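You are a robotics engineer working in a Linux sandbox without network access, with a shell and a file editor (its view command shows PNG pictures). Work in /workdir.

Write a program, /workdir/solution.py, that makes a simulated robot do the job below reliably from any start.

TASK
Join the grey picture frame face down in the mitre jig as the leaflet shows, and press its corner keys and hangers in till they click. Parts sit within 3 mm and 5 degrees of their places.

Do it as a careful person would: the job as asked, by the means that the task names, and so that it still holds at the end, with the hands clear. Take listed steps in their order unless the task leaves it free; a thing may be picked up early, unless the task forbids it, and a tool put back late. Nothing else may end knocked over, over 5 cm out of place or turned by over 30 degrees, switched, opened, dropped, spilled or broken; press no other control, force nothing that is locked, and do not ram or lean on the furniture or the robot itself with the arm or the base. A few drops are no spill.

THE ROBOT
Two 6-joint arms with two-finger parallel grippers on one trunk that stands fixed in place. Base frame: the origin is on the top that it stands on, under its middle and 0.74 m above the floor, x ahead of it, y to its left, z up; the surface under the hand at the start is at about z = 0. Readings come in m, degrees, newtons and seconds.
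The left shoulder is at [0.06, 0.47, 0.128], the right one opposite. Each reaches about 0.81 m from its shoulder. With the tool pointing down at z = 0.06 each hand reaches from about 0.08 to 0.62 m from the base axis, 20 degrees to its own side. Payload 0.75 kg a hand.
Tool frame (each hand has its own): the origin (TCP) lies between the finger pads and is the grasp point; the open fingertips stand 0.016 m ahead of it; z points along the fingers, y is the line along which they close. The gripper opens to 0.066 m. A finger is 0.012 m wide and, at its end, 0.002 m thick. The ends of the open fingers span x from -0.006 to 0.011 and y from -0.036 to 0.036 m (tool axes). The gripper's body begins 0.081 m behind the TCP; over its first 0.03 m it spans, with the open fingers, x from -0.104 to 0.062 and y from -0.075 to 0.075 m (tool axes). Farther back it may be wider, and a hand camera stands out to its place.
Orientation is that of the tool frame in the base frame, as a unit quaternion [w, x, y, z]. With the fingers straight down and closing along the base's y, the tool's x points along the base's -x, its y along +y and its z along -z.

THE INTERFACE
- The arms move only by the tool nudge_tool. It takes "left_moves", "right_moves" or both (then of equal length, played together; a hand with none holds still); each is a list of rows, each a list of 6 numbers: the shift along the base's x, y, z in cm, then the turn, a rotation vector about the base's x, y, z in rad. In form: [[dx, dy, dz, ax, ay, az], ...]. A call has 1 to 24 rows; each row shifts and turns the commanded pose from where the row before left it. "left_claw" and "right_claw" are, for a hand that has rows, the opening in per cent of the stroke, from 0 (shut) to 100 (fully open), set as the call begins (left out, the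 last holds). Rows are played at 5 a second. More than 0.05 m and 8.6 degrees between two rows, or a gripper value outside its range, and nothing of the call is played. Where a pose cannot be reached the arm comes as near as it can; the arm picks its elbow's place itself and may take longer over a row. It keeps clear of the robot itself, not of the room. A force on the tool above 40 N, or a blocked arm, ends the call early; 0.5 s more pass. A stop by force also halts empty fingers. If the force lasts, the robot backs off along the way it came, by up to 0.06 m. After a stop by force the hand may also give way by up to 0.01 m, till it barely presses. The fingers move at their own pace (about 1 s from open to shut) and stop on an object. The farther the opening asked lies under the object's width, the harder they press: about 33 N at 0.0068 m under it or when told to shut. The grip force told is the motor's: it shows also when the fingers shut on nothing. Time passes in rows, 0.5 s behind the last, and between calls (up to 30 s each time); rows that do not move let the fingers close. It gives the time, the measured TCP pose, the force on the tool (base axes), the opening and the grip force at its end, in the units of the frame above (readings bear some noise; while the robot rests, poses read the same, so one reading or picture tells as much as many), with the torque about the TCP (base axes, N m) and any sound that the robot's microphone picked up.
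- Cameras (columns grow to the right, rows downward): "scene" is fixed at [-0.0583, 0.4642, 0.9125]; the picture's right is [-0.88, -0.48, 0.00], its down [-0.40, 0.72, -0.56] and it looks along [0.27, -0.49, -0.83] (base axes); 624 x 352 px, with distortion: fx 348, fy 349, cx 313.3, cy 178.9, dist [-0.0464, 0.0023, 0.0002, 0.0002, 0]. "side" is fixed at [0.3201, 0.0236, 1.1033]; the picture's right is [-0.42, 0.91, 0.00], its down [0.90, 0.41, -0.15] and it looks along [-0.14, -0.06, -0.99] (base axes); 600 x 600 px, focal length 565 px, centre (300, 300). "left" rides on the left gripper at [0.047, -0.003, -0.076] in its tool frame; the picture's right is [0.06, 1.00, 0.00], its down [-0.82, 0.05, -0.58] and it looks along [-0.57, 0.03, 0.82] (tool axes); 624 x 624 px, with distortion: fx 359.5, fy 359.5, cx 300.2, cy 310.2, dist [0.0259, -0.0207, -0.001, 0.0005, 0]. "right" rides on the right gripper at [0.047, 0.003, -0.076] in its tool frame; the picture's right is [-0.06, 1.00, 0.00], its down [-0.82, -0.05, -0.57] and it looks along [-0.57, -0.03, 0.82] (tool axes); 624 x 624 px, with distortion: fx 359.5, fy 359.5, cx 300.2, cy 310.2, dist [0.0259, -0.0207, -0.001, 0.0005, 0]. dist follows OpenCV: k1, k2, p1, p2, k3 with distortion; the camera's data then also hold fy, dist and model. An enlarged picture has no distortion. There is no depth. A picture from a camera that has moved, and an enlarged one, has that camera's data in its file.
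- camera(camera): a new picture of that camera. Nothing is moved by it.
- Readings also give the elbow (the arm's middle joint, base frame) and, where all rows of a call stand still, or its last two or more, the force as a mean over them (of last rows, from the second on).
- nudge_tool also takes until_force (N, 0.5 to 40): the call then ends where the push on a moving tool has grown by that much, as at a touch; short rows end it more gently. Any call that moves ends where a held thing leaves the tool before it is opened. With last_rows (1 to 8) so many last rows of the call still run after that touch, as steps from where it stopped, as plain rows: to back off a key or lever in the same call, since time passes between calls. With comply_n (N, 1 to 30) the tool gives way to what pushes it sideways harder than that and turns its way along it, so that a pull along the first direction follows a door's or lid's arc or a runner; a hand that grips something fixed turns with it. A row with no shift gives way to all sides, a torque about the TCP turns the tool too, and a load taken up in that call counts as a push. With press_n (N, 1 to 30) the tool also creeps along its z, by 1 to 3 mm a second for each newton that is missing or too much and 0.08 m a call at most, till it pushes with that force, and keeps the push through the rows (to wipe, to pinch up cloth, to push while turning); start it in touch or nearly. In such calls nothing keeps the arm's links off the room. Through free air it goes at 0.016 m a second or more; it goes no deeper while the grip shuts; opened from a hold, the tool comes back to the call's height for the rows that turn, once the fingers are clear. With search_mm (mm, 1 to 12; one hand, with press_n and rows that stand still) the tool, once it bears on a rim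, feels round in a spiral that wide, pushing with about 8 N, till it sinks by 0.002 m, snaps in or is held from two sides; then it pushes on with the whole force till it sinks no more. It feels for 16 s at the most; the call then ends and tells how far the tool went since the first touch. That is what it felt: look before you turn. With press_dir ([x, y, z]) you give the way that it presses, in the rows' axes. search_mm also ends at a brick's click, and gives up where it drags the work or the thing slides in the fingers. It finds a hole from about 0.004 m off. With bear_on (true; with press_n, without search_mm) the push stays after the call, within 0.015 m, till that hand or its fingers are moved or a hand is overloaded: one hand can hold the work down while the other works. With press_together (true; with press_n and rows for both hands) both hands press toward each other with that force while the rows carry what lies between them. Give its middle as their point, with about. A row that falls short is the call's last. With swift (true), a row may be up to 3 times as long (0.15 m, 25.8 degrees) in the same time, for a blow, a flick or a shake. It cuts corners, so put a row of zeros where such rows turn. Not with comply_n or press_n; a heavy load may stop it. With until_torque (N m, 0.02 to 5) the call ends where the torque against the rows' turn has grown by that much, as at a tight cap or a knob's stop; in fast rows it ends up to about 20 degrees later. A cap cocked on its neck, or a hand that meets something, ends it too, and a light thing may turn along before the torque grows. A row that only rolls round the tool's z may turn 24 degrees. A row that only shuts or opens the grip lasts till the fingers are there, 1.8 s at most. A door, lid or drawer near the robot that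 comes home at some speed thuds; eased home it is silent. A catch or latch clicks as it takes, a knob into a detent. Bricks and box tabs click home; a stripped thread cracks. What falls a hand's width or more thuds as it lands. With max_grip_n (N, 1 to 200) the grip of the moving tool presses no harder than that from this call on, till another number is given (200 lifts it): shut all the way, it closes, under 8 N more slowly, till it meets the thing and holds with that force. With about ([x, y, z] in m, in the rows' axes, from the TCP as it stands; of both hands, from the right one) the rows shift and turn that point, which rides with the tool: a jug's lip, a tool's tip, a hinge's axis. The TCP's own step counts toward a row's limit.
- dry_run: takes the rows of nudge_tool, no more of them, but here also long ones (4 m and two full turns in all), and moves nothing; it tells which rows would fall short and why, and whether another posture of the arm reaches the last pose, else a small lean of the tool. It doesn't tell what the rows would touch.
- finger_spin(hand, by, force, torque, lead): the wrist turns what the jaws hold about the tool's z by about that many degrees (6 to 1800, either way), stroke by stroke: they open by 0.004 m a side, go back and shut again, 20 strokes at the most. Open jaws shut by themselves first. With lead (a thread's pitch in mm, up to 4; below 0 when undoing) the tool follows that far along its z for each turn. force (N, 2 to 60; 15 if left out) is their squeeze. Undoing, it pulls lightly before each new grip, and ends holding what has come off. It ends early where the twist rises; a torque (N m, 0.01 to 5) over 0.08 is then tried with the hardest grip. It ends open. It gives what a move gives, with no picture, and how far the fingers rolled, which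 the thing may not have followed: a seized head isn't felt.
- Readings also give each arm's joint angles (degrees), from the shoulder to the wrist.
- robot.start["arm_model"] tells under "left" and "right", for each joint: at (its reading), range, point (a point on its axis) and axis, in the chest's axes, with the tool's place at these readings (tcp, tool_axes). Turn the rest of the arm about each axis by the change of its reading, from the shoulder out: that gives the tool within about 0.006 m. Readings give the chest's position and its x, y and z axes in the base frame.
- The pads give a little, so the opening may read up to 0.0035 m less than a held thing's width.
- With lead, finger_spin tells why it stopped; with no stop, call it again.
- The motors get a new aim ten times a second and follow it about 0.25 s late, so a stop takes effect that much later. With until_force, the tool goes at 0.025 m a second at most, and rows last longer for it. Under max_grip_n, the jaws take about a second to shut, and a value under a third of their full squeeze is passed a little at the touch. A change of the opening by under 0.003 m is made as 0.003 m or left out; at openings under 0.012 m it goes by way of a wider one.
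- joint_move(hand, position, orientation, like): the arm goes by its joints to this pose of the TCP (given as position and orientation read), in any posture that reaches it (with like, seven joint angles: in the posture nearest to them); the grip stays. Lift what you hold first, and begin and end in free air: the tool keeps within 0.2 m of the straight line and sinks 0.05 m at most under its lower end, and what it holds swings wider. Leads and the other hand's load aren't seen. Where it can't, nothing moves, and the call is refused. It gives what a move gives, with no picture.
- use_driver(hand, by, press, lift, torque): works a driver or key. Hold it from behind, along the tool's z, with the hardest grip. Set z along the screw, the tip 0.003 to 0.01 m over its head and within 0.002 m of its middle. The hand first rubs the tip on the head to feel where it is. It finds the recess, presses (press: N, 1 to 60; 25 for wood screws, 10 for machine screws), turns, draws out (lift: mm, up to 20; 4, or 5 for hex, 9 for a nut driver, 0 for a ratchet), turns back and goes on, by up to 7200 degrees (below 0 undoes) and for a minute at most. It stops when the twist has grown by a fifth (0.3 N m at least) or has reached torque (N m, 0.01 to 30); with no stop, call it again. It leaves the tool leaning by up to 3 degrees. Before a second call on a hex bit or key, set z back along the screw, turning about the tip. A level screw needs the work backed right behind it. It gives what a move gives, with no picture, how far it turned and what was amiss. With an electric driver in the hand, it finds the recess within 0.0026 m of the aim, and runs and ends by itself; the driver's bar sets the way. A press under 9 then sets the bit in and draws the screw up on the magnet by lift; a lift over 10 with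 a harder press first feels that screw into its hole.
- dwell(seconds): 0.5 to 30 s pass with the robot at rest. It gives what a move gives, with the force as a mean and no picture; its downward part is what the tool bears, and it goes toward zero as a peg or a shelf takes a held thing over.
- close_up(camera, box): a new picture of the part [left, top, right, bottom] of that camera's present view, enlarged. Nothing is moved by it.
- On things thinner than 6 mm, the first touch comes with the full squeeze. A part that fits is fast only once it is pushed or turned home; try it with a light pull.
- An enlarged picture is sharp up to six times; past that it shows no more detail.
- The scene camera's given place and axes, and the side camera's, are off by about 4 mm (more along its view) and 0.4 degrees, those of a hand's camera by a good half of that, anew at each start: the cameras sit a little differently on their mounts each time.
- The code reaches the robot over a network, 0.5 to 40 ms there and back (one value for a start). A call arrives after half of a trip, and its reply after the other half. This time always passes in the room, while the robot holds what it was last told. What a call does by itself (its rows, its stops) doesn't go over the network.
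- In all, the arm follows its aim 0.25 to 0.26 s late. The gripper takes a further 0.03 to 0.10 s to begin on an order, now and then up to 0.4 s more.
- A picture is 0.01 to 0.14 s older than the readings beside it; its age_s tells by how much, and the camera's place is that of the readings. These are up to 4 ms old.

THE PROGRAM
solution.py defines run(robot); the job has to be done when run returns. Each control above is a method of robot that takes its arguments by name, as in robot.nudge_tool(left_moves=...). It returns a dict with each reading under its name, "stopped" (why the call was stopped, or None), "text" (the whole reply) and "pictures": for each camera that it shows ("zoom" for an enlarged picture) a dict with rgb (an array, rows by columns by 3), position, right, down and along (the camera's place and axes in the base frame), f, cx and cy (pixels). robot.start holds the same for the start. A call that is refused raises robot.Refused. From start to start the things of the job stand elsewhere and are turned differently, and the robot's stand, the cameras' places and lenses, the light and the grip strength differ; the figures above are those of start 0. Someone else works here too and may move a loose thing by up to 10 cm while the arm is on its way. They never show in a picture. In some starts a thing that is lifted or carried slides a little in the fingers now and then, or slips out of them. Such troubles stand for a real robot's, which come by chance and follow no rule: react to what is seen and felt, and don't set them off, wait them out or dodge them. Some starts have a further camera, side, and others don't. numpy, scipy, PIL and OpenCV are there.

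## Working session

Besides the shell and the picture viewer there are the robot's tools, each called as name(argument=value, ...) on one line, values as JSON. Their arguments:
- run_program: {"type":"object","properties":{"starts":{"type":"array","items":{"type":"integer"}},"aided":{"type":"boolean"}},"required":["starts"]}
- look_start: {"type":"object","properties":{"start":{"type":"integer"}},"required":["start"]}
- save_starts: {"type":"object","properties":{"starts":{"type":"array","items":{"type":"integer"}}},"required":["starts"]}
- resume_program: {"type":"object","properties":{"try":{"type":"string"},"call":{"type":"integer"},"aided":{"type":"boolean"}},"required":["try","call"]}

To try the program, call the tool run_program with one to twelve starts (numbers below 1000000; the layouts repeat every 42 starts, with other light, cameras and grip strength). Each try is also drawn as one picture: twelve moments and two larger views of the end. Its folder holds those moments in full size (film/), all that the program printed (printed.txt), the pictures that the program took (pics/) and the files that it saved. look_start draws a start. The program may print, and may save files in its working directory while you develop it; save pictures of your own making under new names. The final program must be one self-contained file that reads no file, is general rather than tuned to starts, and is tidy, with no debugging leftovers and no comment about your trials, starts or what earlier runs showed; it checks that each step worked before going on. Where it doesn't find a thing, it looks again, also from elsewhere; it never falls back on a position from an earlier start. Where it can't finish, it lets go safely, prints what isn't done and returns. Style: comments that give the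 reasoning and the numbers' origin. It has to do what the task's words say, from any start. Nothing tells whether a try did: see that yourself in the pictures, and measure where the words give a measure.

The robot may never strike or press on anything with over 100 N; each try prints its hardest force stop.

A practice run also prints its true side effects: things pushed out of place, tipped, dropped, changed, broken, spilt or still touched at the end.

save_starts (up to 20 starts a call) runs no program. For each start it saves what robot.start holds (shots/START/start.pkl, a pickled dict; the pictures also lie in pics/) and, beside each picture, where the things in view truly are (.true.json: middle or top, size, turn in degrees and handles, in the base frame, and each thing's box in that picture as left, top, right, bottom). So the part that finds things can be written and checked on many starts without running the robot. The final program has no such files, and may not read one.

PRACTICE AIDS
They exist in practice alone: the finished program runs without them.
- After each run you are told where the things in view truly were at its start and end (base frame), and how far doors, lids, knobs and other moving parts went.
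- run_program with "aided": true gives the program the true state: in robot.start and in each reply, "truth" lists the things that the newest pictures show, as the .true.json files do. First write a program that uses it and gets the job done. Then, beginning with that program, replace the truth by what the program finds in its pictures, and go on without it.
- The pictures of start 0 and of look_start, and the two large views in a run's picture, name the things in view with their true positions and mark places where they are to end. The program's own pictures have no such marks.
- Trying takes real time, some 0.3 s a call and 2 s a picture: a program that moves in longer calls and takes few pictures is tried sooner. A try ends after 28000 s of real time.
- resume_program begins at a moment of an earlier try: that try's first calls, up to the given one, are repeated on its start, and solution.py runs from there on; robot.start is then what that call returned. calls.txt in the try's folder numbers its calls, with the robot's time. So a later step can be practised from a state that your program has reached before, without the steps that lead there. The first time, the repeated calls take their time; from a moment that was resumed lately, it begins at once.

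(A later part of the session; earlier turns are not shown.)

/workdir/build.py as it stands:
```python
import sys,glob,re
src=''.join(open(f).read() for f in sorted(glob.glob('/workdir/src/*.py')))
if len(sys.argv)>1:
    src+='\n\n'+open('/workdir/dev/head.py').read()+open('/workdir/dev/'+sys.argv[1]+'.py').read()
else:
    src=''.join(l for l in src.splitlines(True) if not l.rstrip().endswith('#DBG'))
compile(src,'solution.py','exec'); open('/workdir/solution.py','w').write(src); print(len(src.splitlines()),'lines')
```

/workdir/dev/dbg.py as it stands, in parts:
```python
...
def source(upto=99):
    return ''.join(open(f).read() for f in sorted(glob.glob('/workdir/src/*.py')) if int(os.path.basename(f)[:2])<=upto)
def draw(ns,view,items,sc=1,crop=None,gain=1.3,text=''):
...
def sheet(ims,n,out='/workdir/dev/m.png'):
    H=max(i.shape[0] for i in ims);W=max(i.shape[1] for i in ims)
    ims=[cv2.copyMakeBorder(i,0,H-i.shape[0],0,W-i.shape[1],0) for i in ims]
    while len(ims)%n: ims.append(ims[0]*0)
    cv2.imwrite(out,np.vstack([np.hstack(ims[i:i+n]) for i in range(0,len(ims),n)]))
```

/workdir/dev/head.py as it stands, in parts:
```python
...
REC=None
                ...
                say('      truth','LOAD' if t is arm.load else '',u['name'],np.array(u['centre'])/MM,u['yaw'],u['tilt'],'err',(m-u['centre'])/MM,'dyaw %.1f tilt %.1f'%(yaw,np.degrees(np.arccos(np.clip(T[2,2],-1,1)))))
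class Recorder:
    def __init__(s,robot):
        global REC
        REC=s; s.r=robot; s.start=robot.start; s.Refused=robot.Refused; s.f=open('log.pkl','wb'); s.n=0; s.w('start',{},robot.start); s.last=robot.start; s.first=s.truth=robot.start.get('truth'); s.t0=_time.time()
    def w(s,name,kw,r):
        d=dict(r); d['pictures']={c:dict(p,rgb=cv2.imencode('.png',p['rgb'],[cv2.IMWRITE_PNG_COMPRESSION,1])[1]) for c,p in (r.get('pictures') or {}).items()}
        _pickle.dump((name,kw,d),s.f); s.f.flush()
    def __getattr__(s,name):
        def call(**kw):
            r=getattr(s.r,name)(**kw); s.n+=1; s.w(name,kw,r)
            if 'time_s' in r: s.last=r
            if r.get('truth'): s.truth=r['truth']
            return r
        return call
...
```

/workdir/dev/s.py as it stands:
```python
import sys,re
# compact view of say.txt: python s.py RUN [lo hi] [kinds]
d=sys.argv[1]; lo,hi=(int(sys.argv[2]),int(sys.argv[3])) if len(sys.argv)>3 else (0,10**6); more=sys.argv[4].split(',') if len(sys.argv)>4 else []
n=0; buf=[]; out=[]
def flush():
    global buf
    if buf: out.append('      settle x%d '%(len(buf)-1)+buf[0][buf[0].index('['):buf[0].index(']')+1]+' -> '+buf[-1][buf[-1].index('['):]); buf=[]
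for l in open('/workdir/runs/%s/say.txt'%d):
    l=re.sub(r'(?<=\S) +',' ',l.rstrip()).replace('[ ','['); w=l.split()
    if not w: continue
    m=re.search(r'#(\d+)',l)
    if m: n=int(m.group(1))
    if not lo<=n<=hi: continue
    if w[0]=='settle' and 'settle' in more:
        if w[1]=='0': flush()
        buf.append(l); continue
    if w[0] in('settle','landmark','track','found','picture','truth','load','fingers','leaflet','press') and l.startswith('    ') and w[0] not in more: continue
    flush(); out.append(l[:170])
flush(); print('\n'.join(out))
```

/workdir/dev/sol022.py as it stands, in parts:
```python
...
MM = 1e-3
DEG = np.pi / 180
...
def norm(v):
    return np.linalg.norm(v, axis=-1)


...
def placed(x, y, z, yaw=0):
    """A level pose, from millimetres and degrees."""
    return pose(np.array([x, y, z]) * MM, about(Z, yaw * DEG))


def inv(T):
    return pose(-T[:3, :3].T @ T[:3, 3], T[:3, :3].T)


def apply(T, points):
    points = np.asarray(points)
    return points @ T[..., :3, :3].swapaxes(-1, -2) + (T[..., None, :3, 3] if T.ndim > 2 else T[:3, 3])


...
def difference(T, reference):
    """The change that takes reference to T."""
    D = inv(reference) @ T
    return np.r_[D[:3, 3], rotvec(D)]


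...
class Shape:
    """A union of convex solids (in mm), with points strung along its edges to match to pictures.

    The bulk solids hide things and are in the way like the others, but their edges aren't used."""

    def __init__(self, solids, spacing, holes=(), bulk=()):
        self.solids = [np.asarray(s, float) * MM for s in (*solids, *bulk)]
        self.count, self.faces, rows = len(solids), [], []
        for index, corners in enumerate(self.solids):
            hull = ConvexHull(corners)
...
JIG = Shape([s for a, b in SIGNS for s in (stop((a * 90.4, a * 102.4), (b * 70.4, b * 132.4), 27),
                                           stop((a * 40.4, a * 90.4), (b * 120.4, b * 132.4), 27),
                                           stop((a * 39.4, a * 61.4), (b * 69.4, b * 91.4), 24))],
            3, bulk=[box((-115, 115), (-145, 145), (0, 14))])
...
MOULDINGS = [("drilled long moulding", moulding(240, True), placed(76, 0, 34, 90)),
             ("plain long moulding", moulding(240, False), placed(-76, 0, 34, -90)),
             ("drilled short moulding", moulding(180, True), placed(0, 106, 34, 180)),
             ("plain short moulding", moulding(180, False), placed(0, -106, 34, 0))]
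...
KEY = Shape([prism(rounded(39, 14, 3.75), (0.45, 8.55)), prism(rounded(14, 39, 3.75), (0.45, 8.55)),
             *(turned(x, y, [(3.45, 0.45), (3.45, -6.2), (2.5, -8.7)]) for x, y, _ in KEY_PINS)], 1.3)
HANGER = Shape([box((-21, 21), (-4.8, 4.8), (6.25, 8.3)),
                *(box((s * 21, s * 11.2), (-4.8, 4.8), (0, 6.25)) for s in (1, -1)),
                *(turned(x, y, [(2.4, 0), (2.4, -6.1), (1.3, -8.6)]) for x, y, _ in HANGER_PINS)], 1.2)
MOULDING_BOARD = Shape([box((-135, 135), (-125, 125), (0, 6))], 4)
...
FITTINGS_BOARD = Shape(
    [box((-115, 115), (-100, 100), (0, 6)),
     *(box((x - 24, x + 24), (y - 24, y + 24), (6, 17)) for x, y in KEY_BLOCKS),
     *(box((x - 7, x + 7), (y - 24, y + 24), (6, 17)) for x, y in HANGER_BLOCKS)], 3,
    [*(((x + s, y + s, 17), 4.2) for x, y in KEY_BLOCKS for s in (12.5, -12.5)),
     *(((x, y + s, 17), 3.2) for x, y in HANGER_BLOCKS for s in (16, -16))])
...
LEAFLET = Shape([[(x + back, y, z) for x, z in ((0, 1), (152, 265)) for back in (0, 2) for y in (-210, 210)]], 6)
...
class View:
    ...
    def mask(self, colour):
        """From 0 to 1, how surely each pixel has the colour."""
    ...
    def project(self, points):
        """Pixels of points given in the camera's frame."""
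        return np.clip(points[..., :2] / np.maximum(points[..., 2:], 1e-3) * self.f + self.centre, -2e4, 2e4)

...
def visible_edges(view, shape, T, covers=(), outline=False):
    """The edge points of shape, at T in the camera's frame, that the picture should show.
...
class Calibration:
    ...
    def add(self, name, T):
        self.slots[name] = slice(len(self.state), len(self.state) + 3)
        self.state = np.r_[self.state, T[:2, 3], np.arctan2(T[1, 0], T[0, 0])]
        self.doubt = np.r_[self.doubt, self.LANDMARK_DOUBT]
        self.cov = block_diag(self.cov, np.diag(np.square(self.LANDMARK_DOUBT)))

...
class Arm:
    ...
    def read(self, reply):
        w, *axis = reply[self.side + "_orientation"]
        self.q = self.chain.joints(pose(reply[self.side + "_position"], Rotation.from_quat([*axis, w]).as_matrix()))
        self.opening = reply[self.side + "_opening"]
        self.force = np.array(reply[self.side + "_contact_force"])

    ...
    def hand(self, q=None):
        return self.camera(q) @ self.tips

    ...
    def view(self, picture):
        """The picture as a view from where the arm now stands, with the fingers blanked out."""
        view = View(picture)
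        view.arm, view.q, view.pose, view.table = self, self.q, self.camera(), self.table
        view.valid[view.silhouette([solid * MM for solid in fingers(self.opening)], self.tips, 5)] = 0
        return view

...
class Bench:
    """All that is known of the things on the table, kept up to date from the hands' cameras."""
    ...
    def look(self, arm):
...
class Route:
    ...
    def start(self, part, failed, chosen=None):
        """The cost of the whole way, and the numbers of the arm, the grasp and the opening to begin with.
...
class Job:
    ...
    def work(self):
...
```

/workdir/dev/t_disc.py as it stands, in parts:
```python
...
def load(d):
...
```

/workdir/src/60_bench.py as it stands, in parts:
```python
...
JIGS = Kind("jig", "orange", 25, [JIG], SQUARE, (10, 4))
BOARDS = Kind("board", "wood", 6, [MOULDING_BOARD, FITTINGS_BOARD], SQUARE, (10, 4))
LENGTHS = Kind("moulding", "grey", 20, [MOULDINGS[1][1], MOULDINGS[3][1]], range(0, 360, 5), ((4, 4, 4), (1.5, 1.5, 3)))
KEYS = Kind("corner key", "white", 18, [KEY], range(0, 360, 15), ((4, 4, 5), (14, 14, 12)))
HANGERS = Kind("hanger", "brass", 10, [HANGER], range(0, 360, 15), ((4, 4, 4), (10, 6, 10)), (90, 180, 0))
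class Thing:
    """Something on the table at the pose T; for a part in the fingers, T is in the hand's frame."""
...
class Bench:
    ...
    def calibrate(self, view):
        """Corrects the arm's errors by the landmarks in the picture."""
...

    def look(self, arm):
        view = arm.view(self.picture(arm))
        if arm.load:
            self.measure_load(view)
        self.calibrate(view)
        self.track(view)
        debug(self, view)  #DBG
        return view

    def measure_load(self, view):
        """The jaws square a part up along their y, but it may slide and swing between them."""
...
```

resume_program(try="022_start0", call=590, aided=true)

```text
start 0: the program ran to its end; ended at 787 s after 4 calls; force stops 0; side effects: none; picture: runs/024_start0/film.png
truly, at the start (base frame, m): plain long moulding middle [0.298, 0.246, 0.016], turned -4.0 degrees; plain short moulding middle [0.306, 0.365, 0.016], turned -4.0 degrees; drilled long moulding middle [0.302, 0.306, 0.016], turned -4.0 degrees; drilled short moulding middle [0.293, 0.186, 0.016], turned -4.0 degrees; corner key middle [0.242, -0.395, 0.015], turned 167.0 degrees; corner key middle [0.445, -0.232, 0.009], turned -101.0 degrees; corner key middle [0.3, -0.234, 0.017], turned 79.0 degrees; corner key middle [0.407, -0.399, 0.012], turned 143.0 degrees; bridge hanger middle [0.109, -0.221, 0.005], turned -110.0 degrees; bridge hanger middle [0.324, -0.394, 0.011], turned 27.0 degrees; mitre jig middle [0.29, -0.03, 0.014], turned -90.0 degrees; lantern plinth middle [0.577, -0.508, 0.012], turned -77.0 degrees; fittings board middle [0.31, -0.31, 0.009], turned -90.0 degrees; joining leaflet middle [0.585, -0.044, 0.133], turned -90.0 degrees; moulding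 board middle [0.3, 0.276, 0.003], turned -94.0 degrees
truly, at the end (base frame, m): plain long moulding middle [0.214, -0.029, 0.024], turned -90.0 degrees; plain short moulding middle [0.29, -0.136, 0.024], turned 0.0 degrees; drilled long moulding middle [0.366, -0.03, 0.024], turned 90.0 degrees; drilled short moulding middle [0.29, 0.077, 0.024], turned 180.0 degrees; corner key middle [0.357, -0.126, 0.035], turned 90.0 degrees; corner key middle [0.224, 0.068, 0.043], turned -86.0 degrees; corner key middle [0.223, -0.126, 0.036], turned 0.0 degrees; corner key middle [0.357, 0.067, 0.034], turned 179.0 degrees; bridge hanger middle [0.37, -0.031, 0.039], turned 85.0 degrees; bridge hanger middle [0.13, -0.289, 0.005], turned -152.0 degrees; mitre jig middle [0.29, -0.03, 0.014], turned -90.0 degrees; joining leaflet middle [0.585, -0.044, 0.133], turned -90.0 degrees; fittings board middle [0.31, -0.31, 0.009], turned -90.0 degrees; moulding board middle [0.3, 0.276, 0.003], turned -94.0 degrees
off 767.4 [369.3 -49.1  55.6] [-4.0, -14.2, 1.2] None None ([0.373, -0.031, 0.045], 90.0, 1)
search 784.9 [368.8 -46.9  45.3] [-8.9, -22.0, 16.5] None None ([0.371, -0.029, 0.041], 85.0, 4)
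['the right tool went since the first touch: [-0.0014, 0.0014, -0.0078]']
open 786.1 [368.8 -41.7  44.3] [-2.8, -8.8, 12.2] None None ([0.371, -0.03, 0.042], 85.0, 4)
up 787.3 [363.4 -47.6  50.2] [-0.4, -3.4, -7.7] None None ([0.37, -0.031, 0.039], 85.0, 13)
```

```bash
cd /workdir; python dev/s.py 022_start3 | cut -c1-130 | grep -v "^  pick.*cost -" | awk '/far hanger/{f=1} f' | head -60;  python dev/s.py 022_start1 | cut -c1-130 | grep -v "^  pick.*cost -" | awk '/far hanger/{f=1} f' | head -30
```

```text
== stage #336 t=485 wall 538 ['far hanger', 'left hanger']
  pick hanger [353.7 -426.9 8.7] cost 8.2 1 38 0
  pick hanger [351.6 -425.6 8.9] cost 6.3 1 21 0
  pick hanger [351.3 -425.4 10.0] cost 4.6 1 21 0
  gripped 41.2
  to rest [129.5 -218.7 4.8] [52.4 -90.7 -90.7] left 7.8 796
  released False [131.4 -219.1 4.0]
== stage #361 t=523 wall 574 ['far hanger', 'left hanger']
  pick hanger [131.4 -219.1 4.0] cost 4.4 1 23 0
  pick hanger [131.5 -219.0 4.2] cost 3.5 1 23 0
  gripped 41.2
  to rest [212.2 140.3 10.8] [80.9 -46.7 -46.7] left 8.2 724
      #377 {'heard': 'thud'} None
TROUBLE the hanger is not where it was
== stage #380 t=547 wall 599 ['far hanger', 'left hanger']
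  hunt hanger [98.3 -60.1 12.4] 2
  pick hanger [414.2 -364.4 2.6] cost 23.8 1 36 0
  pick hanger [415.9 -364.6 0.9] cost 22.8 1 36 0
TROUBLE the fingers don't get down beside the hanger
== stage #389 t=562 wall 611 ['far hanger', 'left hanger']
  pick hanger [409.3 -362.0 6.6] cost 15.0 1 36 1
  pick hanger [409.1 -361.7 7.9] cost 13.3 1 40 0
  pick hanger [407.7 -362.2 9.4] cost 12.0 1 40 0
  gripped 41.2
  to rest [129.7 -138.9 4.8] [69.3 -69.3 -69.3] left 7.8 800
  released False [132.4 -138.9 3.2]
== stage #410 t=588 wall 642 ['far hanger', 'left hanger']
  pick hanger [132.4 -138.9 3.2] cost 4.5 1 23 0
  pick hanger [130.8 -139.2 4.0] cost 3.6 1 23 0
  gripped 41.2
  to rest [128.4 -258.9 4.8] [29.6 -110.4 -110.4] left 8.6 696
  released False [128.8 -259.3 4.1]
== stage #429 t=615 wall 671 ['far hanger', 'left hanger']
  pick hanger [128.8 -259.3 4.1] cost 8.2 1 37 0
  pick hanger [127.9 -259.0 4.1] cost 4.0 1 23 0
  pick hanger [128.8 -257.3 4.3] cost 7.1 1 23 0
  gripped 41.2
  to far hanger [369.0 -81.2 34.0] [0.0 0.0 89.5] left 0.0 688
  inserted [1.2 8.1 9.7]
  inserted [0.8 7.1 27.8]
  inserted [37.4 -4.7 4.7]
TROUBLE the far hanger does not find its holes
== stage #468 t=656 wall 728 ['far hanger', 'left hanger']
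  to far hanger [369.1 -81.3 34.0] [0.0 0.0 89.5] left 0.0 756
  inserted [3.1 7.8 26.5]
  inserted [0.6 2.7 9.9]
  released False [369.6 -81.9 34.8]
== stage #493 t=680 wall 762 ['far hanger', 'left hanger']
  pick hanger [369.6 -81.9 34.8] cost 0.7 1 7 0
== stage #495 t=684 wall 766 ['far hanger', 'left hanger']
  press far hanger right 6 0.2
  FORGET corner key [358.7 16.4 33.8] 0.48/0.27/0.45
  FORGET hanger [99.0 -50.2 -1.4] 0.40/0.34/1.00
      #503 {'heard': 'snap'} None
  pressed True False [5.1 2.5 19.5]
== stage #506 t=700 wall 782 ['far left corner key']
  hunt corner key [358.7 16.4 33.8] 8
  pick corner key [358.7 17.5 33.3] cost 2.8 1 14 0
== stage #511 t=714 wall 792 ['far hanger', 'left hanger']
  pick hanger [370.0 -79.3 32.4] cost 16.4 1 0 0
== stage #302 t=464 wall 508 ['far hanger', 'left hanger']
  pick hanger [434.8 -312.9 4.6] cost 9.0 1 41 0
  pick hanger [431.2 -313.7 6.5] cost 8.0 1 41 0
  gripped 41.3
  to rest [132.6 -151.1 4.8] [69.3 -69.3 -69.3] left 8.5 836
  released False [132.8 -151.2 5.2]
== stage #322 t=498 wall 540 ['far hanger', 'left hanger']
  pick hanger [132.8 -151.2 5.2] cost 4.3 1 18 0
  pick hanger [133.1 -150.9 4.4] cost 3.2 1 18 0
  gripped 41.3
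  to far hanger [370.7 70.1 34.0] [0.0 0.0 90.3] left 0.0 756
  inserted [0.6 5.3 4.2]
  released False [393.9 74.1 17.9]
== stage #350 t=539 wall 585 ['far hanger', 'left hanger']
  pick hanger [357.6 -212.5 9.8] cost 8.6 1 37 0
  pick hanger [352.2 -210.1 10.4] cost 7.3 1 18 0
  pick hanger [351.5 -210.3 10.3] cost 6.0 1 18 0
  gripped 41.3
  to far hanger [370.8 70.2 34.0] [0.0 0.0 90.3] left 0.0 828
  inserted [2.1 7.6 7.4]
  inserted [13.9 1.9 2.9]
  inserted [17.3 -0.4 5.0]
TROUBLE the far hanger does not find its holes
== stage #420 t=623 wall 706 ['far hanger', 'left hanger']
  to left hanger [291.3 178.8 34.0] [-0.0 -0.0 -179.7] left 0.0 828
  inserted [45.9 41.6 34.7]
  inserted [39.6 21.6 32.5]
  inserted [20.1 30.5 31.0]
TROUBLE the left hanger does not find its holes
== stage #453 t=667 wall 760 ['far hanger', 'left hanger']
```

```bash
cd /workdir; ls runs/022_start0 | head -20; python build.py e_job; cp solution.py dev/sol022.py
cat > dev/replay.py <<'E'
"""replay.py RUN SOLUTION: feeds a run's replies to the program that made it and saves the state before each look."""
import sys,os,pickle,cv2,numpy as np,importlib.util,time
run=sys.argv[1]; spec=importlib.util.spec_from_file_location('S',sys.argv[2]); S=importlib.util.module_from_spec(spec); spec.loader.exec_module(S)
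f=open('/workdir/runs/%s/log.pkl'%run,'rb')
def nxt():
    name,kw,r=pickle.load(f)
    for p in r['pictures'].values(): p['rgb']=cv2.imdecode(p['rgb'],1)
    return name,kw,r
class Done(BaseException): pass
class R:
    Refused=RuntimeError
    def __init__(s): s.start=nxt()[2]; s.n=0
    def __getattr__(s,name):
        def call(**kw):
            try: n,k,r=nxt()
            except EOFError: raise Done
            s.n+=1
            if n!=name: print('diverged at',s.n); raise Done
            return r
        return call
S.say=S.hear=S.stage=S.debug=lambda *a:None
robot=R(); out=open('/workdir/runs/%s/snap.pkl'%run,'wb'); look=S.Bench.look
SH=[m[1] for m in S.MOULDINGS]+[S.KEY,S.HANGER,S.JIG,S.MOULDING_BOARD,S.FITTINGS_BOARD]
def th(t): return t and dict(shape=[s is t.shape for s in SH].index(True),T=t.T,cov=t.cov,anchor=t.anchor,vpose=t.view.pose if t.view else None)
def snap(b,arm):
    c=b.calibration
    pickle.dump(dict(n=robot.n+1,side=arm.side,q=arm.q,opening=arm.opening,tips=arm.tips,table=arm.table,load=th(arm.load),parts=[th(t) for t in b.parts],
      landmarks=[th(t) for t in b.landmarks],state=c.state,cov=c.cov,doubt=c.doubt,seen=c.seen_from,leaf=[T for _,T in b.fixed[1:]]),out); out.flush()
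    return look(b,arm)
S.Bench.look=snap; t=time.time()
try: S.Job(robot).work()
except (Done,S.Trouble): pass
print(run,robot.n,'calls %.0f s'%(time.time()-t))
E
cd dev; export OMP_NUM_THREADS=1 OPENBLAS_NUM_THREADS=1; (python replay.py 022_start0 sol022.py | tail -1 &  (python replay.py 022_start1 sol022.py | tail -2; python replay.py 022_start3 sol022.py | tail -2); wait)
```

```text
calls.txt
film
film.png
log.pkl
pics
printed.txt
say.txt
solution.py
v
1606 lines
Trying again: there is no place for the hanger as it is held
022_start1 454 calls 115 s
022_start0 907 calls 180 s
left: ['left hanger']
022_start3 529 calls 132 s
```

```bash
cd /workdir; cat dev/dbg.py | head -40; python - <<'E'
p='dev/head.py'; s=open(p).read()
s=s.replace("class Recorder:",'''_SH=[m[1] for m in MOULDINGS]+[KEY,HANGER,JIG,MOULDING_BOARD,FITTINGS_BOARD]
def snapshot(b,arm):
    if REC is None: return
    th=lambda t: t and dict(shape=[s is t.shape for s in _SH].index(True),T=t.T,cov=t.cov,anchor=t.anchor,vpose=t.view.pose if t.view else None)
    c=b.calibration
    with open('snap.pkl','ab') as out: _pickle.dump(dict(n=REC.n+1,side=arm.side,q=arm.q,opening=arm.opening,tips=arm.tips,table=arm.table,load=th(arm.load),parts=[th(t) for t in b.parts],
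      landmarks=[th(t) for t in b.landmarks],state=c.state,cov=c.cov,doubt=c.doubt,seen=c.seen_from,leaf=[T for _,T in b.fixed[1:]]),out)
class Recorder:''')
open(p,'w').write(s)
p='src/60_bench.py'; s=open(p).read()
s=s.replace('''    def look(self, arm):
''','''    def look(self, arm):
        snapshot(self, arm)  #DBG
''')
open(p,'w').write(s)
E
cat > dev/off.py <<'E'
"""Offline bench: restore the state before a look and run the present code on the logged picture."""
import glob,pickle,cv2,numpy as np,types,os
src=''.join(open(f).read() for f in sorted(glob.glob('/workdir/src/*.py')))
LOG=[]
def say(*a): LOG.append(' '.join(map(str,a)))
hear=stage=debug=snapshot=lambda *a:None
exec(compile(src,'src','exec'),globals())
np.set_printoptions(precision=1,suppress=True,linewidth=190,floatmode='fixed')
SH=[m[1] for m in MOULDINGS]+[KEY,HANGER,JIG,MOULDING_BOARD,FITTINGS_BOARD]; KD=[LENGTHS]*4+[KEYS,HANGERS,JIGS,BOARDS,BOARDS]
def pk(f):
    out=[]
    with open(f,'rb') as h:
        while True:
            try: out.append(pickle.load(h))
            except (EOFError,pickle.UnpicklingError): return out
class Run:
    def __init__(s,name):
        s.name=name; d='/workdir/runs/'+name; s.L=pk(d+'/log.pkl'); s.snaps={x['n']:x for x in pk(d+'/snap.pkl')}; s.start=s.L[0][2]
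    def picture(s,n):
        p=dict(next(iter(s.L[n][2]['pictures'].values()))); p['rgb']=cv2.imdecode(p['rgb'],1); return p
    def truth(s,n):
        while not s.L[n][2].get('truth'): n-=1
        return s.L[n][2]['truth']
    def restore(s,n):
        x=s.snaps[n]; b=Bench(s); b.picture=lambda arm:s.picture(n)
        def th(d):
            t=Thing(KD[d['shape']],SH[d['shape']],d['T'],d['cov']); t.anchor=d['anchor']; t.view=d['vpose'] is not None and types.SimpleNamespace(pose=d['vpose']); return t
        b.landmarks=[th(d) for d in x['landmarks']]; b.parts=[th(d) for d in x['parts']]; c=b.calibration
        for t in b.landmarks: c.add(t,t.T)
        c.state,c.cov,c.doubt,c.seen_from=x['state'].copy(),x['cov'].copy(),x['doubt'],dict(x['seen']); b.fixed[1:]=[(LEAFLET,T) for T in x['leaf']]
        arm=next(a for a in b.arms if a.side==x['side']); arm.q,arm.opening,arm.tips,arm.table=x['q'],x['opening'],x['tips'],x['table']
        arm.load=x['load'] and th(x['load']); return b,arm
    def nearest(s,n,b,thing,T):
        """true thing nearest to pose T, and the error in the jig's frame (mm), yaw error, tilt and true tilt"""
        jig=[t for t in s.start['truth'] if t['name']=='mitre jig'][0]; J=placed(*(np.array(jig['centre'][:2])*1000),0,jig['yaw']+90); T=J@inv(b.jig.T)@T
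        m=apply(T,thing.shape.middle); c=[u for u in s.truth(n) if u['name'].endswith(thing.kind.name)]
        if not c: return None
        u=min(c,key=lambda u:norm(m-u['centre']))
        return u,(m-u['centre'])/MM,(np.degrees(np.arctan2(T[1,0],T[0,0]))-u['yaw']+90)%180-90,np.degrees(np.arccos(np.clip(T[2,2],-1,1)))
def crop(view,shape,Ts,size=300,mask=None,gain=1.5,label=''):
    c=view.project(apply(Ts[0],shape.middle)); r=max(shape.radius*view.f/apply(Ts[0],shape.middle)[2]*1.25,30); k=size/2/r
    M=np.array([[k,0,size/2-k*c[0]],[0,k,size/2-k*c[1]]])
    im=np.clip(view.rgb[:,:,::-1]*gain,0,255).astype('u1') if mask is None else np.repeat((mask*200*np.maximum(view.valid,.4)).astype('u1')[...,None],3,2)
    im=cv2.warpAffine(im,M,(size,size),flags=cv2.INTER_CUBIC)
    for T,col in zip(Ts,[(0,255,0),(255,0,255),(255,255,0)]):
        for u in visible_edges(view,shape,T)[1]@M[:,:2].T+M[:,2]: cv2.circle(im,(int(round(u[0]*16)),int(round(u[1]*16))),10,col,-1,cv2.LINE_AA,4)
    cv2.putText(im,label,(2,14),0,0.45,(0,255,255),1); return im
from dbg import sheet
E
cat > dev/t_load.py <<'E'
from off import *
import sys
ims=[]
for name in sys.argv[2:]:
    r=Run(name)
    for n,x in r.snaps.items():
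        if x['load'] and x['load']['shape']==int(sys.argv[1]):
            b,arm=r.restore(n); view=arm.view(r.picture(n)); T0=arm.load.T; LOG.clear(); b.measure_load(view); b.calibrate(view)
            u,e,dy,tilt=r.nearest(n,b,arm.load,arm.hand()@arm.load.T)
            print(name[-2:],n,'chg',difference(arm.load.T,T0)/np.r_[[MM]*3,[DEG]*3],'err',e,'dy %.1f tilt %.0f/%d'%(dy,tilt,u['tilt']),[l.split()[1] for l in LOG if 'load' in l])
E
cd dev; python t_load.py 5 022_start0 022_start1 022_start3 | cut -c1-130 | awk 'NR%1==0' | head -100
```

```text
import json,cv2,numpy as np,glob,os
def loadpic(f):
    p=json.load(open(f[:-4]+'.json')); p={k:(np.array(v) if isinstance(v,list) else v) for k,v in p.items()}
    p['rgb']=cv2.imread(f)[:,:,::-1].copy(); return p
def source(upto=99):
    return ''.join(open(f).read() for f in sorted(glob.glob('/workdir/src/*.py')) if int(os.path.basename(f)[:2])<=upto)
def draw(ns,view,items,sc=1,crop=None,gain=1.3,text=''):
    im=np.clip(view.rgb[:,:,::-1]*float(gain),0,255).astype('u1')
    x0,y0=0,0
    if crop is not None:
        x0,y0,x1,y1=[int(c) for c in crop]; im=cv2.copyMakeBorder(im,400,400,400,400,0)[y0+400:y1+400,x0+400:x1+400]
    im=cv2.resize(im,None,fx=sc,fy=sc,interpolation=cv2.INTER_CUBIC)
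    cols=[(0,0,255),(255,0,255),(255,255,0),(0,255,0),(0,255,255),(255,0,0)]
    for k,it in enumerate(items):
        shape,T=it[:2]; cov=it[2] if len(it)>2 else ()
        idx,px,n=ns['visible_edges'](view,shape,T,cov)
        for u in (px-[x0,y0]+0.5)*sc-0.5: cv2.circle(im,(int(round(u[0]*16)),int(round(u[1]*16))),10,cols[k%6],-1,cv2.LINE_AA,4)
    if text: cv2.putText(im,text,(4,16),0,0.5,(0,255,255),1)
    return im
def sheet(ims,n,out='/workdir/dev/m.png'):
    H=max(i.shape[0] for i in ims);W=max(i.shape[1] for i in ims)
    ims=[cv2.copyMakeBorder(i,0,H-i.shape[0],0,W-i.shape[1],0) for i in ims]
    while len(ims)%n: ims.append(ims[0]*0)
    cv2.imwrite(out,np.vstack([np.hstack(ims[i:i+n]) for i in range(0,len(ims),n)]))
t0 519 chg [-0.1  1.0  1.5 -1.5 -0.5  1.7] err [ 1.2 -0.8 -0.3] dy -0.0 tilt 88/90 ['0.87']
t0 523 chg [-0.1 -4.5 -0.2 -2.4  0.2 -0.7] err [ 1.1 -0.5 -2.0] dy -0.1 tilt 88/89 ['0.73']
t0 541 chg [-0.2  0.1 -2.0  7.1 -0.2 -2.1] err [ 1.8  0.3 -1.9] dy 0.3 tilt 97/90 ['0.64']
t0 544 chg [ 0.1  1.3  0.7 -7.3  0.2  1.5] err [-0.6 -0.2  0.3] dy -0.5 tilt 83/83 ['0.73']
t0 566 chg [-0.1 -1.1 -0.3  6.2  0.3  0.3] err [ 0.7 -0.7 -3.0] dy -0.1 tilt 97/90 ['0.68']
t0 568 chg [-0.0 -0.1  0.0 -0.5  0.0 -0.6] err [ 0.8 -0.2 -2.8] dy 0.2 tilt 90/84 ['0.65']
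t0 583 chg [-0.1  0.5  0.4 -4.8 -0.4  0.6] err [ 0.8 -0.5 -1.3] dy -0.0 tilt 89/90 ['0.78']
t0 587 chg [ 0.1  0.1  0.0  0.3  0.3 -0.8] err [-0.2 -1.1 -0.2] dy 0.1 tilt 1/2 ['0.85']
t0 590 chg [ 0.0  0.1 -0.0 -0.9  0.0  0.3] err [-0.3 -1.0 -0.1] dy 0.1 tilt 1/1 ['0.83']
t0 596 chg [-0.0 -0.1 -0.7  7.1 -0.0 -0.0] err [ 0.3 -1.1 -1.3] dy -0.2 tilt 8/3 ['0.71']
t0 612 chg [ 0.9 -0.6  2.4  2.8 -3.6  1.3] err [-2.6  0.2  0.3] dy 0.7 tilt 17/1 ['0.95']
t0 615 chg [-0.5 -0.2 -3.9 -1.1  0.3 -0.5] err [ 0.3 -2.4 -3.2] dy -0.4 tilt 2/18 ['0.88']
t0 617 chg [-0.4 -0.3  0.8 -1.6  1.4  0.3] err [ 0.2 -2.3 -3.0] dy 0.1 tilt 2/17 ['0.90']
t0 627 chg [-0.1  0.0  0.1 -0.1  1.4  0.1] err [-0.4 -2.6 -2.9] dy 0.1 tilt 2/16 ['0.90']
t0 648 chg [-0.0 -0.3  1.6 -7.2  0.1  1.2] err [-0.1  0.4  0.4] dy 0.5 tilt 89/89 ['0.80']
t0 650 chg [-0.0  0.2  0.0 -0.5 -0.4  0.7] err [ 0.1 -0.6 -0.2] dy -0.5 tilt 89/90 ['0.79']
t0 666 chg [ -0.0  -0.8   0.5 -10.2  -0.5   0.0] err [-0.6 -0.4 -0.0] dy -0.3 tilt 90/90 ['0.79']
t0 669 chg [ 0.2 -0.7 -2.4 20.8  0.6 -3.8] err [ 1.0 -0.8 -3.1] dy -2.9 tilt 21/1 ['0.66']
t0 673 chg [  2.7 -14.7   0.6  -2.9  -0.7   4.7] err [17.3  2.4 -2.2] dy 0.9 tilt 3/20 ['0.65']
t0 677 chg [0.0 0.0 0.0 0.0 0.0 0.0] err [18.2  0.8 -3.5] dy 1.1 tilt 0/17 ['0.43', '0.42']
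t0 697 chg [-1.6  4.3  7.5  0.1  1.6 -1.9] err [ 1.6 -1.1 14.1] dy 0.9 tilt 178/180 ['0.54']
t0 700 chg [ 1.8 -2.1 -7.2  1.5 -1.5  1.4] err [ 77.6 263.2  13.1] dy 5.1 tilt 89/180 ['0.78']
t0 717 chg [-0.1 -0.8  0.9  0.8 -0.9 -0.9] err [ 83.2 255.3  12.0] dy 4.1 tilt 88/180 ['0.90']
t0 719 chg [ 0.1 -0.3 -1.0 -1.2  0.5  0.3] err [49.7 -3.4 33.2] dy -8.7 tilt 1/180 ['0.88']
t0 722 chg [ 0.0 -0.4  0.0 -0.3 -0.1 -0.0] err [48.6 -2.7 19.6] dy -8.9 tilt 1/180 ['0.88']
t0 726 chg [-0.0 -1.0  3.6 13.4 -0.2 -1.0] err [-1.1  0.9  2.9] dy -1.1 tilt 13/1 ['0.56']
t0 728 chg [ -0.0   0.5  -3.9 -12.4   0.2   0.9] err [-0.3  0.4 -0.9] dy -1.0 tilt 1/1 ['0.86']
t0 731 chg [-0.0  0.1  0.0 -0.3 -0.1  0.1] err [ 0.0  1.1 -0.6] dy -1.0 tilt 0/2 ['0.87']
t0 741 chg [-0.4 -7.0  1.4 -1.7 -0.2 -0.3] err [-6.3  1.5  0.8] dy -0.6 tilt 2/2 ['0.64']
t0 743 chg [ 0.4  6.8 -1.2  1.7  0.1 -0.0] err [0.0 1.6 8.8] dy -0.5 tilt 1/2 ['0.84']
t0 745 chg [-0.0  0.2 -0.0 -0.3  0.1  0.0] err [1.0 0.1 9.7] dy -0.1 tilt 1/2 ['0.87']
t0 748 chg [-0.2 -3.2  3.9 24.8 -0.5 -0.6] err [-3.9  0.4  4.8] dy -0.2 tilt 25/2 ['0.59']
t0 750 chg [  0.1   1.1  -4.8 -24.2   0.4   0.6] err [ 0.1  1.0 -0.5] dy -0.7 tilt 1/2 ['0.82']
t0 753 chg [-0.0  0.3 -0.0 -0.5  0.2  0.1] err [ 0.3  0.6 -0.4] dy -0.8 tilt 0/2 ['0.88']
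t0 756 chg [-0.1  2.6 -0.6  0.8 -2.2 -9.7] err [ 3.0  1.0 -1.2] dy -10.7 tilt 2/2 ['0.77']
t0 762 chg [  0.4  -2.1   1.1 -12.7   1.3   9.1] err [ 0.1  0.1 -0.2] dy -1.4 tilt 12/3 ['0.74']
t0 764 chg [ 0.1 -0.4 -0.7 12.6 -0.2  0.7] err [ 0.2 -0.6 -1.6] dy -0.8 tilt 1/3 ['0.85']
t0 767 chg [ 0.0 -0.2  0.1 -0.7  0.0 -0.5] err [ 1.0 -0.7 -1.0] dy -1.4 tilt 1/2 ['0.85']
t0 772 chg [  0.6  -9.3   1.2 -10.4   0.8   5.2] err [-8.9 -0.6  0.5] dy 3.8 tilt 11/3 ['0.60']
t0 774 chg [ 0.2  9.3  0.6  9.8 -0.6 -4.1] err [1.3 0.3 9.0] dy -0.1 tilt 2/3 ['0.85']
t0 777 chg [ 0.0  0.2 -0.1  1.2 -0.0 -0.2] err [0.2 1.1 7.9] dy -0.0 tilt 1/3 ['0.86']
t0 785 chg [ 0.0 -0.7 -0.5 -6.3 -0.2 -1.0] err [ 0.2  0.2 -1.6] dy -1.2 tilt 6/2 ['0.68']
t0 802 chg [ -0.8  -0.8  -1.9   0.2 -10.6   3.2] err [-2.7 -0.3 -2.5] dy 6.3 tilt 21/0 ['0.84']
t0 805 chg [ 0.9  0.4 -0.8  1.6  0.1 -0.1] err [-2.2 -0.4 -3.7] dy 2.8 tilt 1/20 ['0.75']
t0 808 chg [-0.3  0.1  2.5 -2.6  6.1 -1.4] err [-2.0 -0.1 -2.1] dy 1.4 tilt 7/20 ['0.83']
t0 814 chg [-2.1 -1.0 -7.7  4.3  2.5 -1.5] err [ -2.0   2.4 -11.4] dy 0.2 tilt 6/16 ['0.88']
t0 816 chg [ 1.0  0.2 -0.3  1.4  0.3 -0.1] err [-0.1 -0.7  0.7] dy -0.0 tilt 8/16 ['0.85']
t0 820 chg [-3.6 -0.2 -0.1 -1.1  6.0 -1.0] err [-2.7  1.7  2.2] dy -0.1 tilt 6/16 ['0.80']
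t0 824 chg [ 4.1  0.1  0.4  0.6 -6.6  1.2] err [-2.0 -5.0 -6.1] dy 2.1 tilt 6/16 ['0.85']
t0 840 chg [-0.1  4.5  6.7 65.9  0.7 -1.5] err [ 0.7 -2.8 34.0] dy -0.2 tilt 75/90 ['0.61']
t0 843 chg [ 0.2 -2.5 -0.6 16.2  0.5  1.7] err [-77.5 217.9   6.8] dy -85.9 tilt 106/180 ['0.79']
t0 860 chg [-0.1  0.7  1.2 -4.8 -0.1  0.3] err [-78.8 214.4  12.3] dy -85.8 tilt 87/180 ['0.88']
t0 862 chg [ 0.2  0.3  0.1  0.2  0.6 -2.3] err [ 41.6 257.2  10.9] dy -25.5 tilt 90/180 ['0.92']
t0 878 chg [ 0.1  0.8  0.6 -1.6  0.6 -1.9] err [ 41.2 256.3  11.7] dy -26.4 tilt 88/180 ['0.89']
t0 880 chg [-0.1 -0.7 -0.2  1.3 -0.2  1.4] err [ 4.3  6.1 19.2] dy 5.2 tilt 1/90 ['0.77']
t0 884 chg [-0.0  0.5 -0.0  0.9 -0.1 -0.5] err [2.4 4.2 3.7] dy 3.4 tilt 1/90 ['0.78']
t0 888 chg [-0.2  1.1 -0.4  6.7  0.5 -2.1] err [-0.2  0.3 -2.1] dy -3.1 tilt 8/1 ['0.64']
t1 313 chg [-0.1  0.6  0.3 -0.4  0.2 -0.1] err [ 0.9 -0.6  0.3] dy 0.6 tilt 107/106 ['0.77']
t1 316 chg [-0.0 -0.1  0.0 -0.6 -0.1 -0.1] err [ 1.1  0.3 -0.0] dy -0.3 tilt 89/90 ['0.77']
t1 332 chg [  0.1  -3.2  -2.8 -16.0  -1.2   0.3] err [ 4.9  0.3 -4.5] dy -1.1 tilt 73/90 ['0.98']
t1 335 chg [ 0.2 -0.2  5.5 -3.6  1.9 -0.1] err [ 2.8 -0.5 -3.5] dy -0.5 tilt 4/17 ['0.92']
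t1 342 chg [ 0.1 -0.2 -3.8  0.1 -0.1  0.0] err [ 2.7 -0.7 -7.2] dy 0.2 tilt 0/21 ['0.85']
t1 346 chg [ 0.4  0.1  2.0 -0.0 -4.3  0.3] err [ 3.2 -0.3 -4.8] dy 0.2 tilt 4/20 ['0.84']
t1 363 chg [ -0.4  -3.9  -4.0 -16.2   1.5   0.1] err [-3.8 -2.0 -4.0] dy 2.1 tilt 75/90 ['0.98']
t1 366 chg [ 0.2  0.3  5.9 -0.8 -3.0  0.4] err [ 2.2 -0.6 -2.5] dy 0.6 tilt 3/16 ['0.93']
t1 368 chg [ 0.1 -0.3 -0.1 -1.9  2.4 -0.4] err [ 2.0 -0.4 -0.7] dy -0.6 tilt 3/16 ['0.94']
t1 373 chg [ 0.4  0.0 -0.7  0.2 -6.8  0.6] err [ 2.0 -0.1 -1.5] dy 0.3 tilt 7/18 ['0.88']
t1 375 chg [ 0.3  0.0  0.2  0.1 -4.0  0.1] err [ 2.5  0.6 -1.1] dy 0.5 tilt 12/18 ['0.91']
t1 384 chg [-0.7  0.2 -5.2  1.9 -0.2  0.0] err [ 2.4 -0.6 -7.6] dy 0.8 tilt 1/24 ['0.87']
t1 395 chg [-0.7 -0.1 -1.7 -0.0  3.2 -0.4] err [ 2.9 -1.0 -8.4] dy 0.5 tilt 3/23 ['0.87']
t1 397 chg [ 0.8  0.2  3.6 -1.0 -4.9  1.0] err [ 2.9  0.1 -5.6] dy 1.7 tilt 3/23 ['0.83']
t1 406 chg [-0.8  0.1 -3.4  2.5  0.9 -0.7] err [ 3.3 -1.6 -8.6] dy 0.4 tilt 3/25 ['0.92']
t1 417 chg [-1.3 -0.1 -2.3  0.7  4.8 -0.5] err [  3.7  -2.7 -10.5] dy 0.0 tilt 5/23 ['0.96']
t1 419 chg [-3.0 -0.4 -0.7 -2.7  3.4 -0.3] err [  4.6  -5.6 -11.2] dy -0.4 tilt 9/23 ['0.89']
t1 423 chg [ 1.7 -0.1 -1.7 -0.5  0.2  0.1] err [  4.2  -1.3 -13.4] dy -0.2 tilt 8/24 ['0.82']
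t1 426 chg [-0.3  0.7  5.5  0.7 -4.9  0.6] err [ 7.2 -0.7 -6.9] dy 1.8 tilt 30/39 ['0.81']
t1 431 chg [-1.3 -0.5 -0.7 -2.4  2.0 -0.6] err [ 7.6  0.6 -7.7] dy 0.1 tilt 18/29 ['0.83']
t1 433 chg [ 0.8 -0.2  0.0 -1.7  1.3  0.0] err [ 8.8 -0.8 -6.4] dy 0.4 tilt 35/41 ['0.78']
t1 436 chg [-0.2 -0.3  1.6 -1.0  3.5  0.2] err [ 8.0 -0.5 -6.3] dy 0.2 tilt 28/31 ['0.78']
t1 441 chg [-0.5 -0.1  0.8  0.4 -1.4 -0.1] err [ 6.2  0.3 -6.3] dy -0.1 tilt 14/32 ['0.87']
t1 443 chg [ 0.6  0.4 -1.0  1.6 -3.5 -0.4] err [ 7.3 -1.2 -6.2] dy 0.2 tilt 23/33 ['0.80']
t1 446 chg [-1.7 -0.2  0.6 -0.5 -1.1  0.2] err [ 7.8 -1.9 -4.9] dy 0.6 tilt 18/31 ['0.83']
t1 451 chg [-0.4  0.0 -2.0 -0.8  1.6  0.2] err [ 9.0  0.9 -7.8] dy 0.8 tilt 16/28 ['0.81']
t1 453 chg [ 0.2  0.1  0.4  0.2  1.9 -0.3] err [ 9.3 -1.9 -5.8] dy 0.1 tilt 26/29 ['0.84']
t3 352 chg [-0.1  0.5  1.3 -0.2 -1.0  1.4] err [ 1.3 -0.2 -0.4] dy -0.3 tilt 89/90 ['0.83']
t3 355 chg [ 0.1  0.0  0.1  1.0  0.2 -0.0] err [1.3 0.2 0.5] dy -0.2 tilt 92/92 ['0.73']
t3 370 chg [ -0.1  -0.4   2.6 -10.6  -0.4  -0.9] err [ 0.8  0.4 -0.1] dy -0.2 tilt 90/90 ['0.77']
t3 372 chg [ 0.1  0.7 -1.6 15.8 -0.2  0.8] err [ 2.9 -0.7 -0.2] dy -0.5 tilt 98/83 ['0.64']
t3 401 chg [ 0.0  0.8 -0.1  0.8 -0.1 -0.6] err [ 2.2  4.4 26.8] dy 0.0 tilt 89/90 ['0.79']
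t3 404 chg [-0.0 -0.1 -0.1 -1.8 -0.1  0.2] err [-19.4 -76.5 -90.4] dy 6.5 tilt 88/83 ['0.73']
t3 421 chg [-0.0  0.5 -1.5  7.5 -0.2  2.3] err [-18.3 -76.3 -88.2] dy 6.9 tilt 97/83 ['0.63']
t3 423 chg [-0.0  0.7  0.8 -7.9  0.1 -2.6] err [ -18.9 -190.9  -88.1] dy -53.7 tilt 82/83 ['0.69']
t3 441 chg [-0.1  0.9 -0.3 -1.1  0.3  0.2] err [ -20.9 -192.9  -86.3] dy -53.3 tilt 89/83 ['0.73']
t3 444 chg [ 0.0  0.0 -0.1 -1.9  0.0 -0.1] err [220.3 -14.9 -65.9] dy 5.8 tilt 2/83 ['0.79']
t3 447 chg [-0.0 -0.1  0.0 -0.3  0.0  0.0] err [219.6 -14.1 -74.4] dy 6.2 tilt 1/83 ['0.77']
t3 450 chg [ 0.4  1.4  1.5 -7.5  2.3 -5.5] err [219.3 -12.1 -78.0] dy 0.7 tilt 8/83 ['0.52']
t3 452 chg [-0.3 -1.0 -1.5 10.0 -1.7  5.0] err [221.4 -10.3 -68.5] dy 5.9 tilt 2/83 ['0.77']
t3 456 chg [ 0.0 -0.0 -0.0 -0.1 -0.1  0.3] err [220.0 -13.9 -74.3] dy 6.0 tilt 0/83 ['0.75']
t3 458 chg [  0.2   0.3   3.6 -27.6  -1.0   2.4] err [219.8 -13.5 -78.5] dy 8.4 tilt 28/83 ['0.57']
t3 460 chg [-0.3  1.4 -3.3 27.5  1.0 -2.2] err [220.1 -15.4 -72.4] dy 5.9 tilt 0/83 ['0.74']
```

```bash
cd /workdir/dev; cat > t_crop.py <<'E'
from off import *
import sys
ims=[];R={}
for a in sys.argv[1:]:
    name,n=a.split(':'); n=int(n); r=R.get(name) or R.setdefault(name,Run(name))
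    b,arm=r.restore(n); view=arm.view(r.picture(n)); T0=arm.load.T; LOG.clear(); b.measure_load(view); t=arm.load
    ims+=[crop(view,t.shape,[arm.tips@T0,arm.tips@t.T],370,label=a),crop(view,t.shape,[arm.tips@T0],370,view.mask(t.kind.colour))]
sheet(ims,4)
E
python t_crop.py 022_start1:332 022_start1:363 022_start0:612 022_start0:669 022_start0:726 022_start0:541 022_start0:587 022_start3:372
```

```text
(no output)
```

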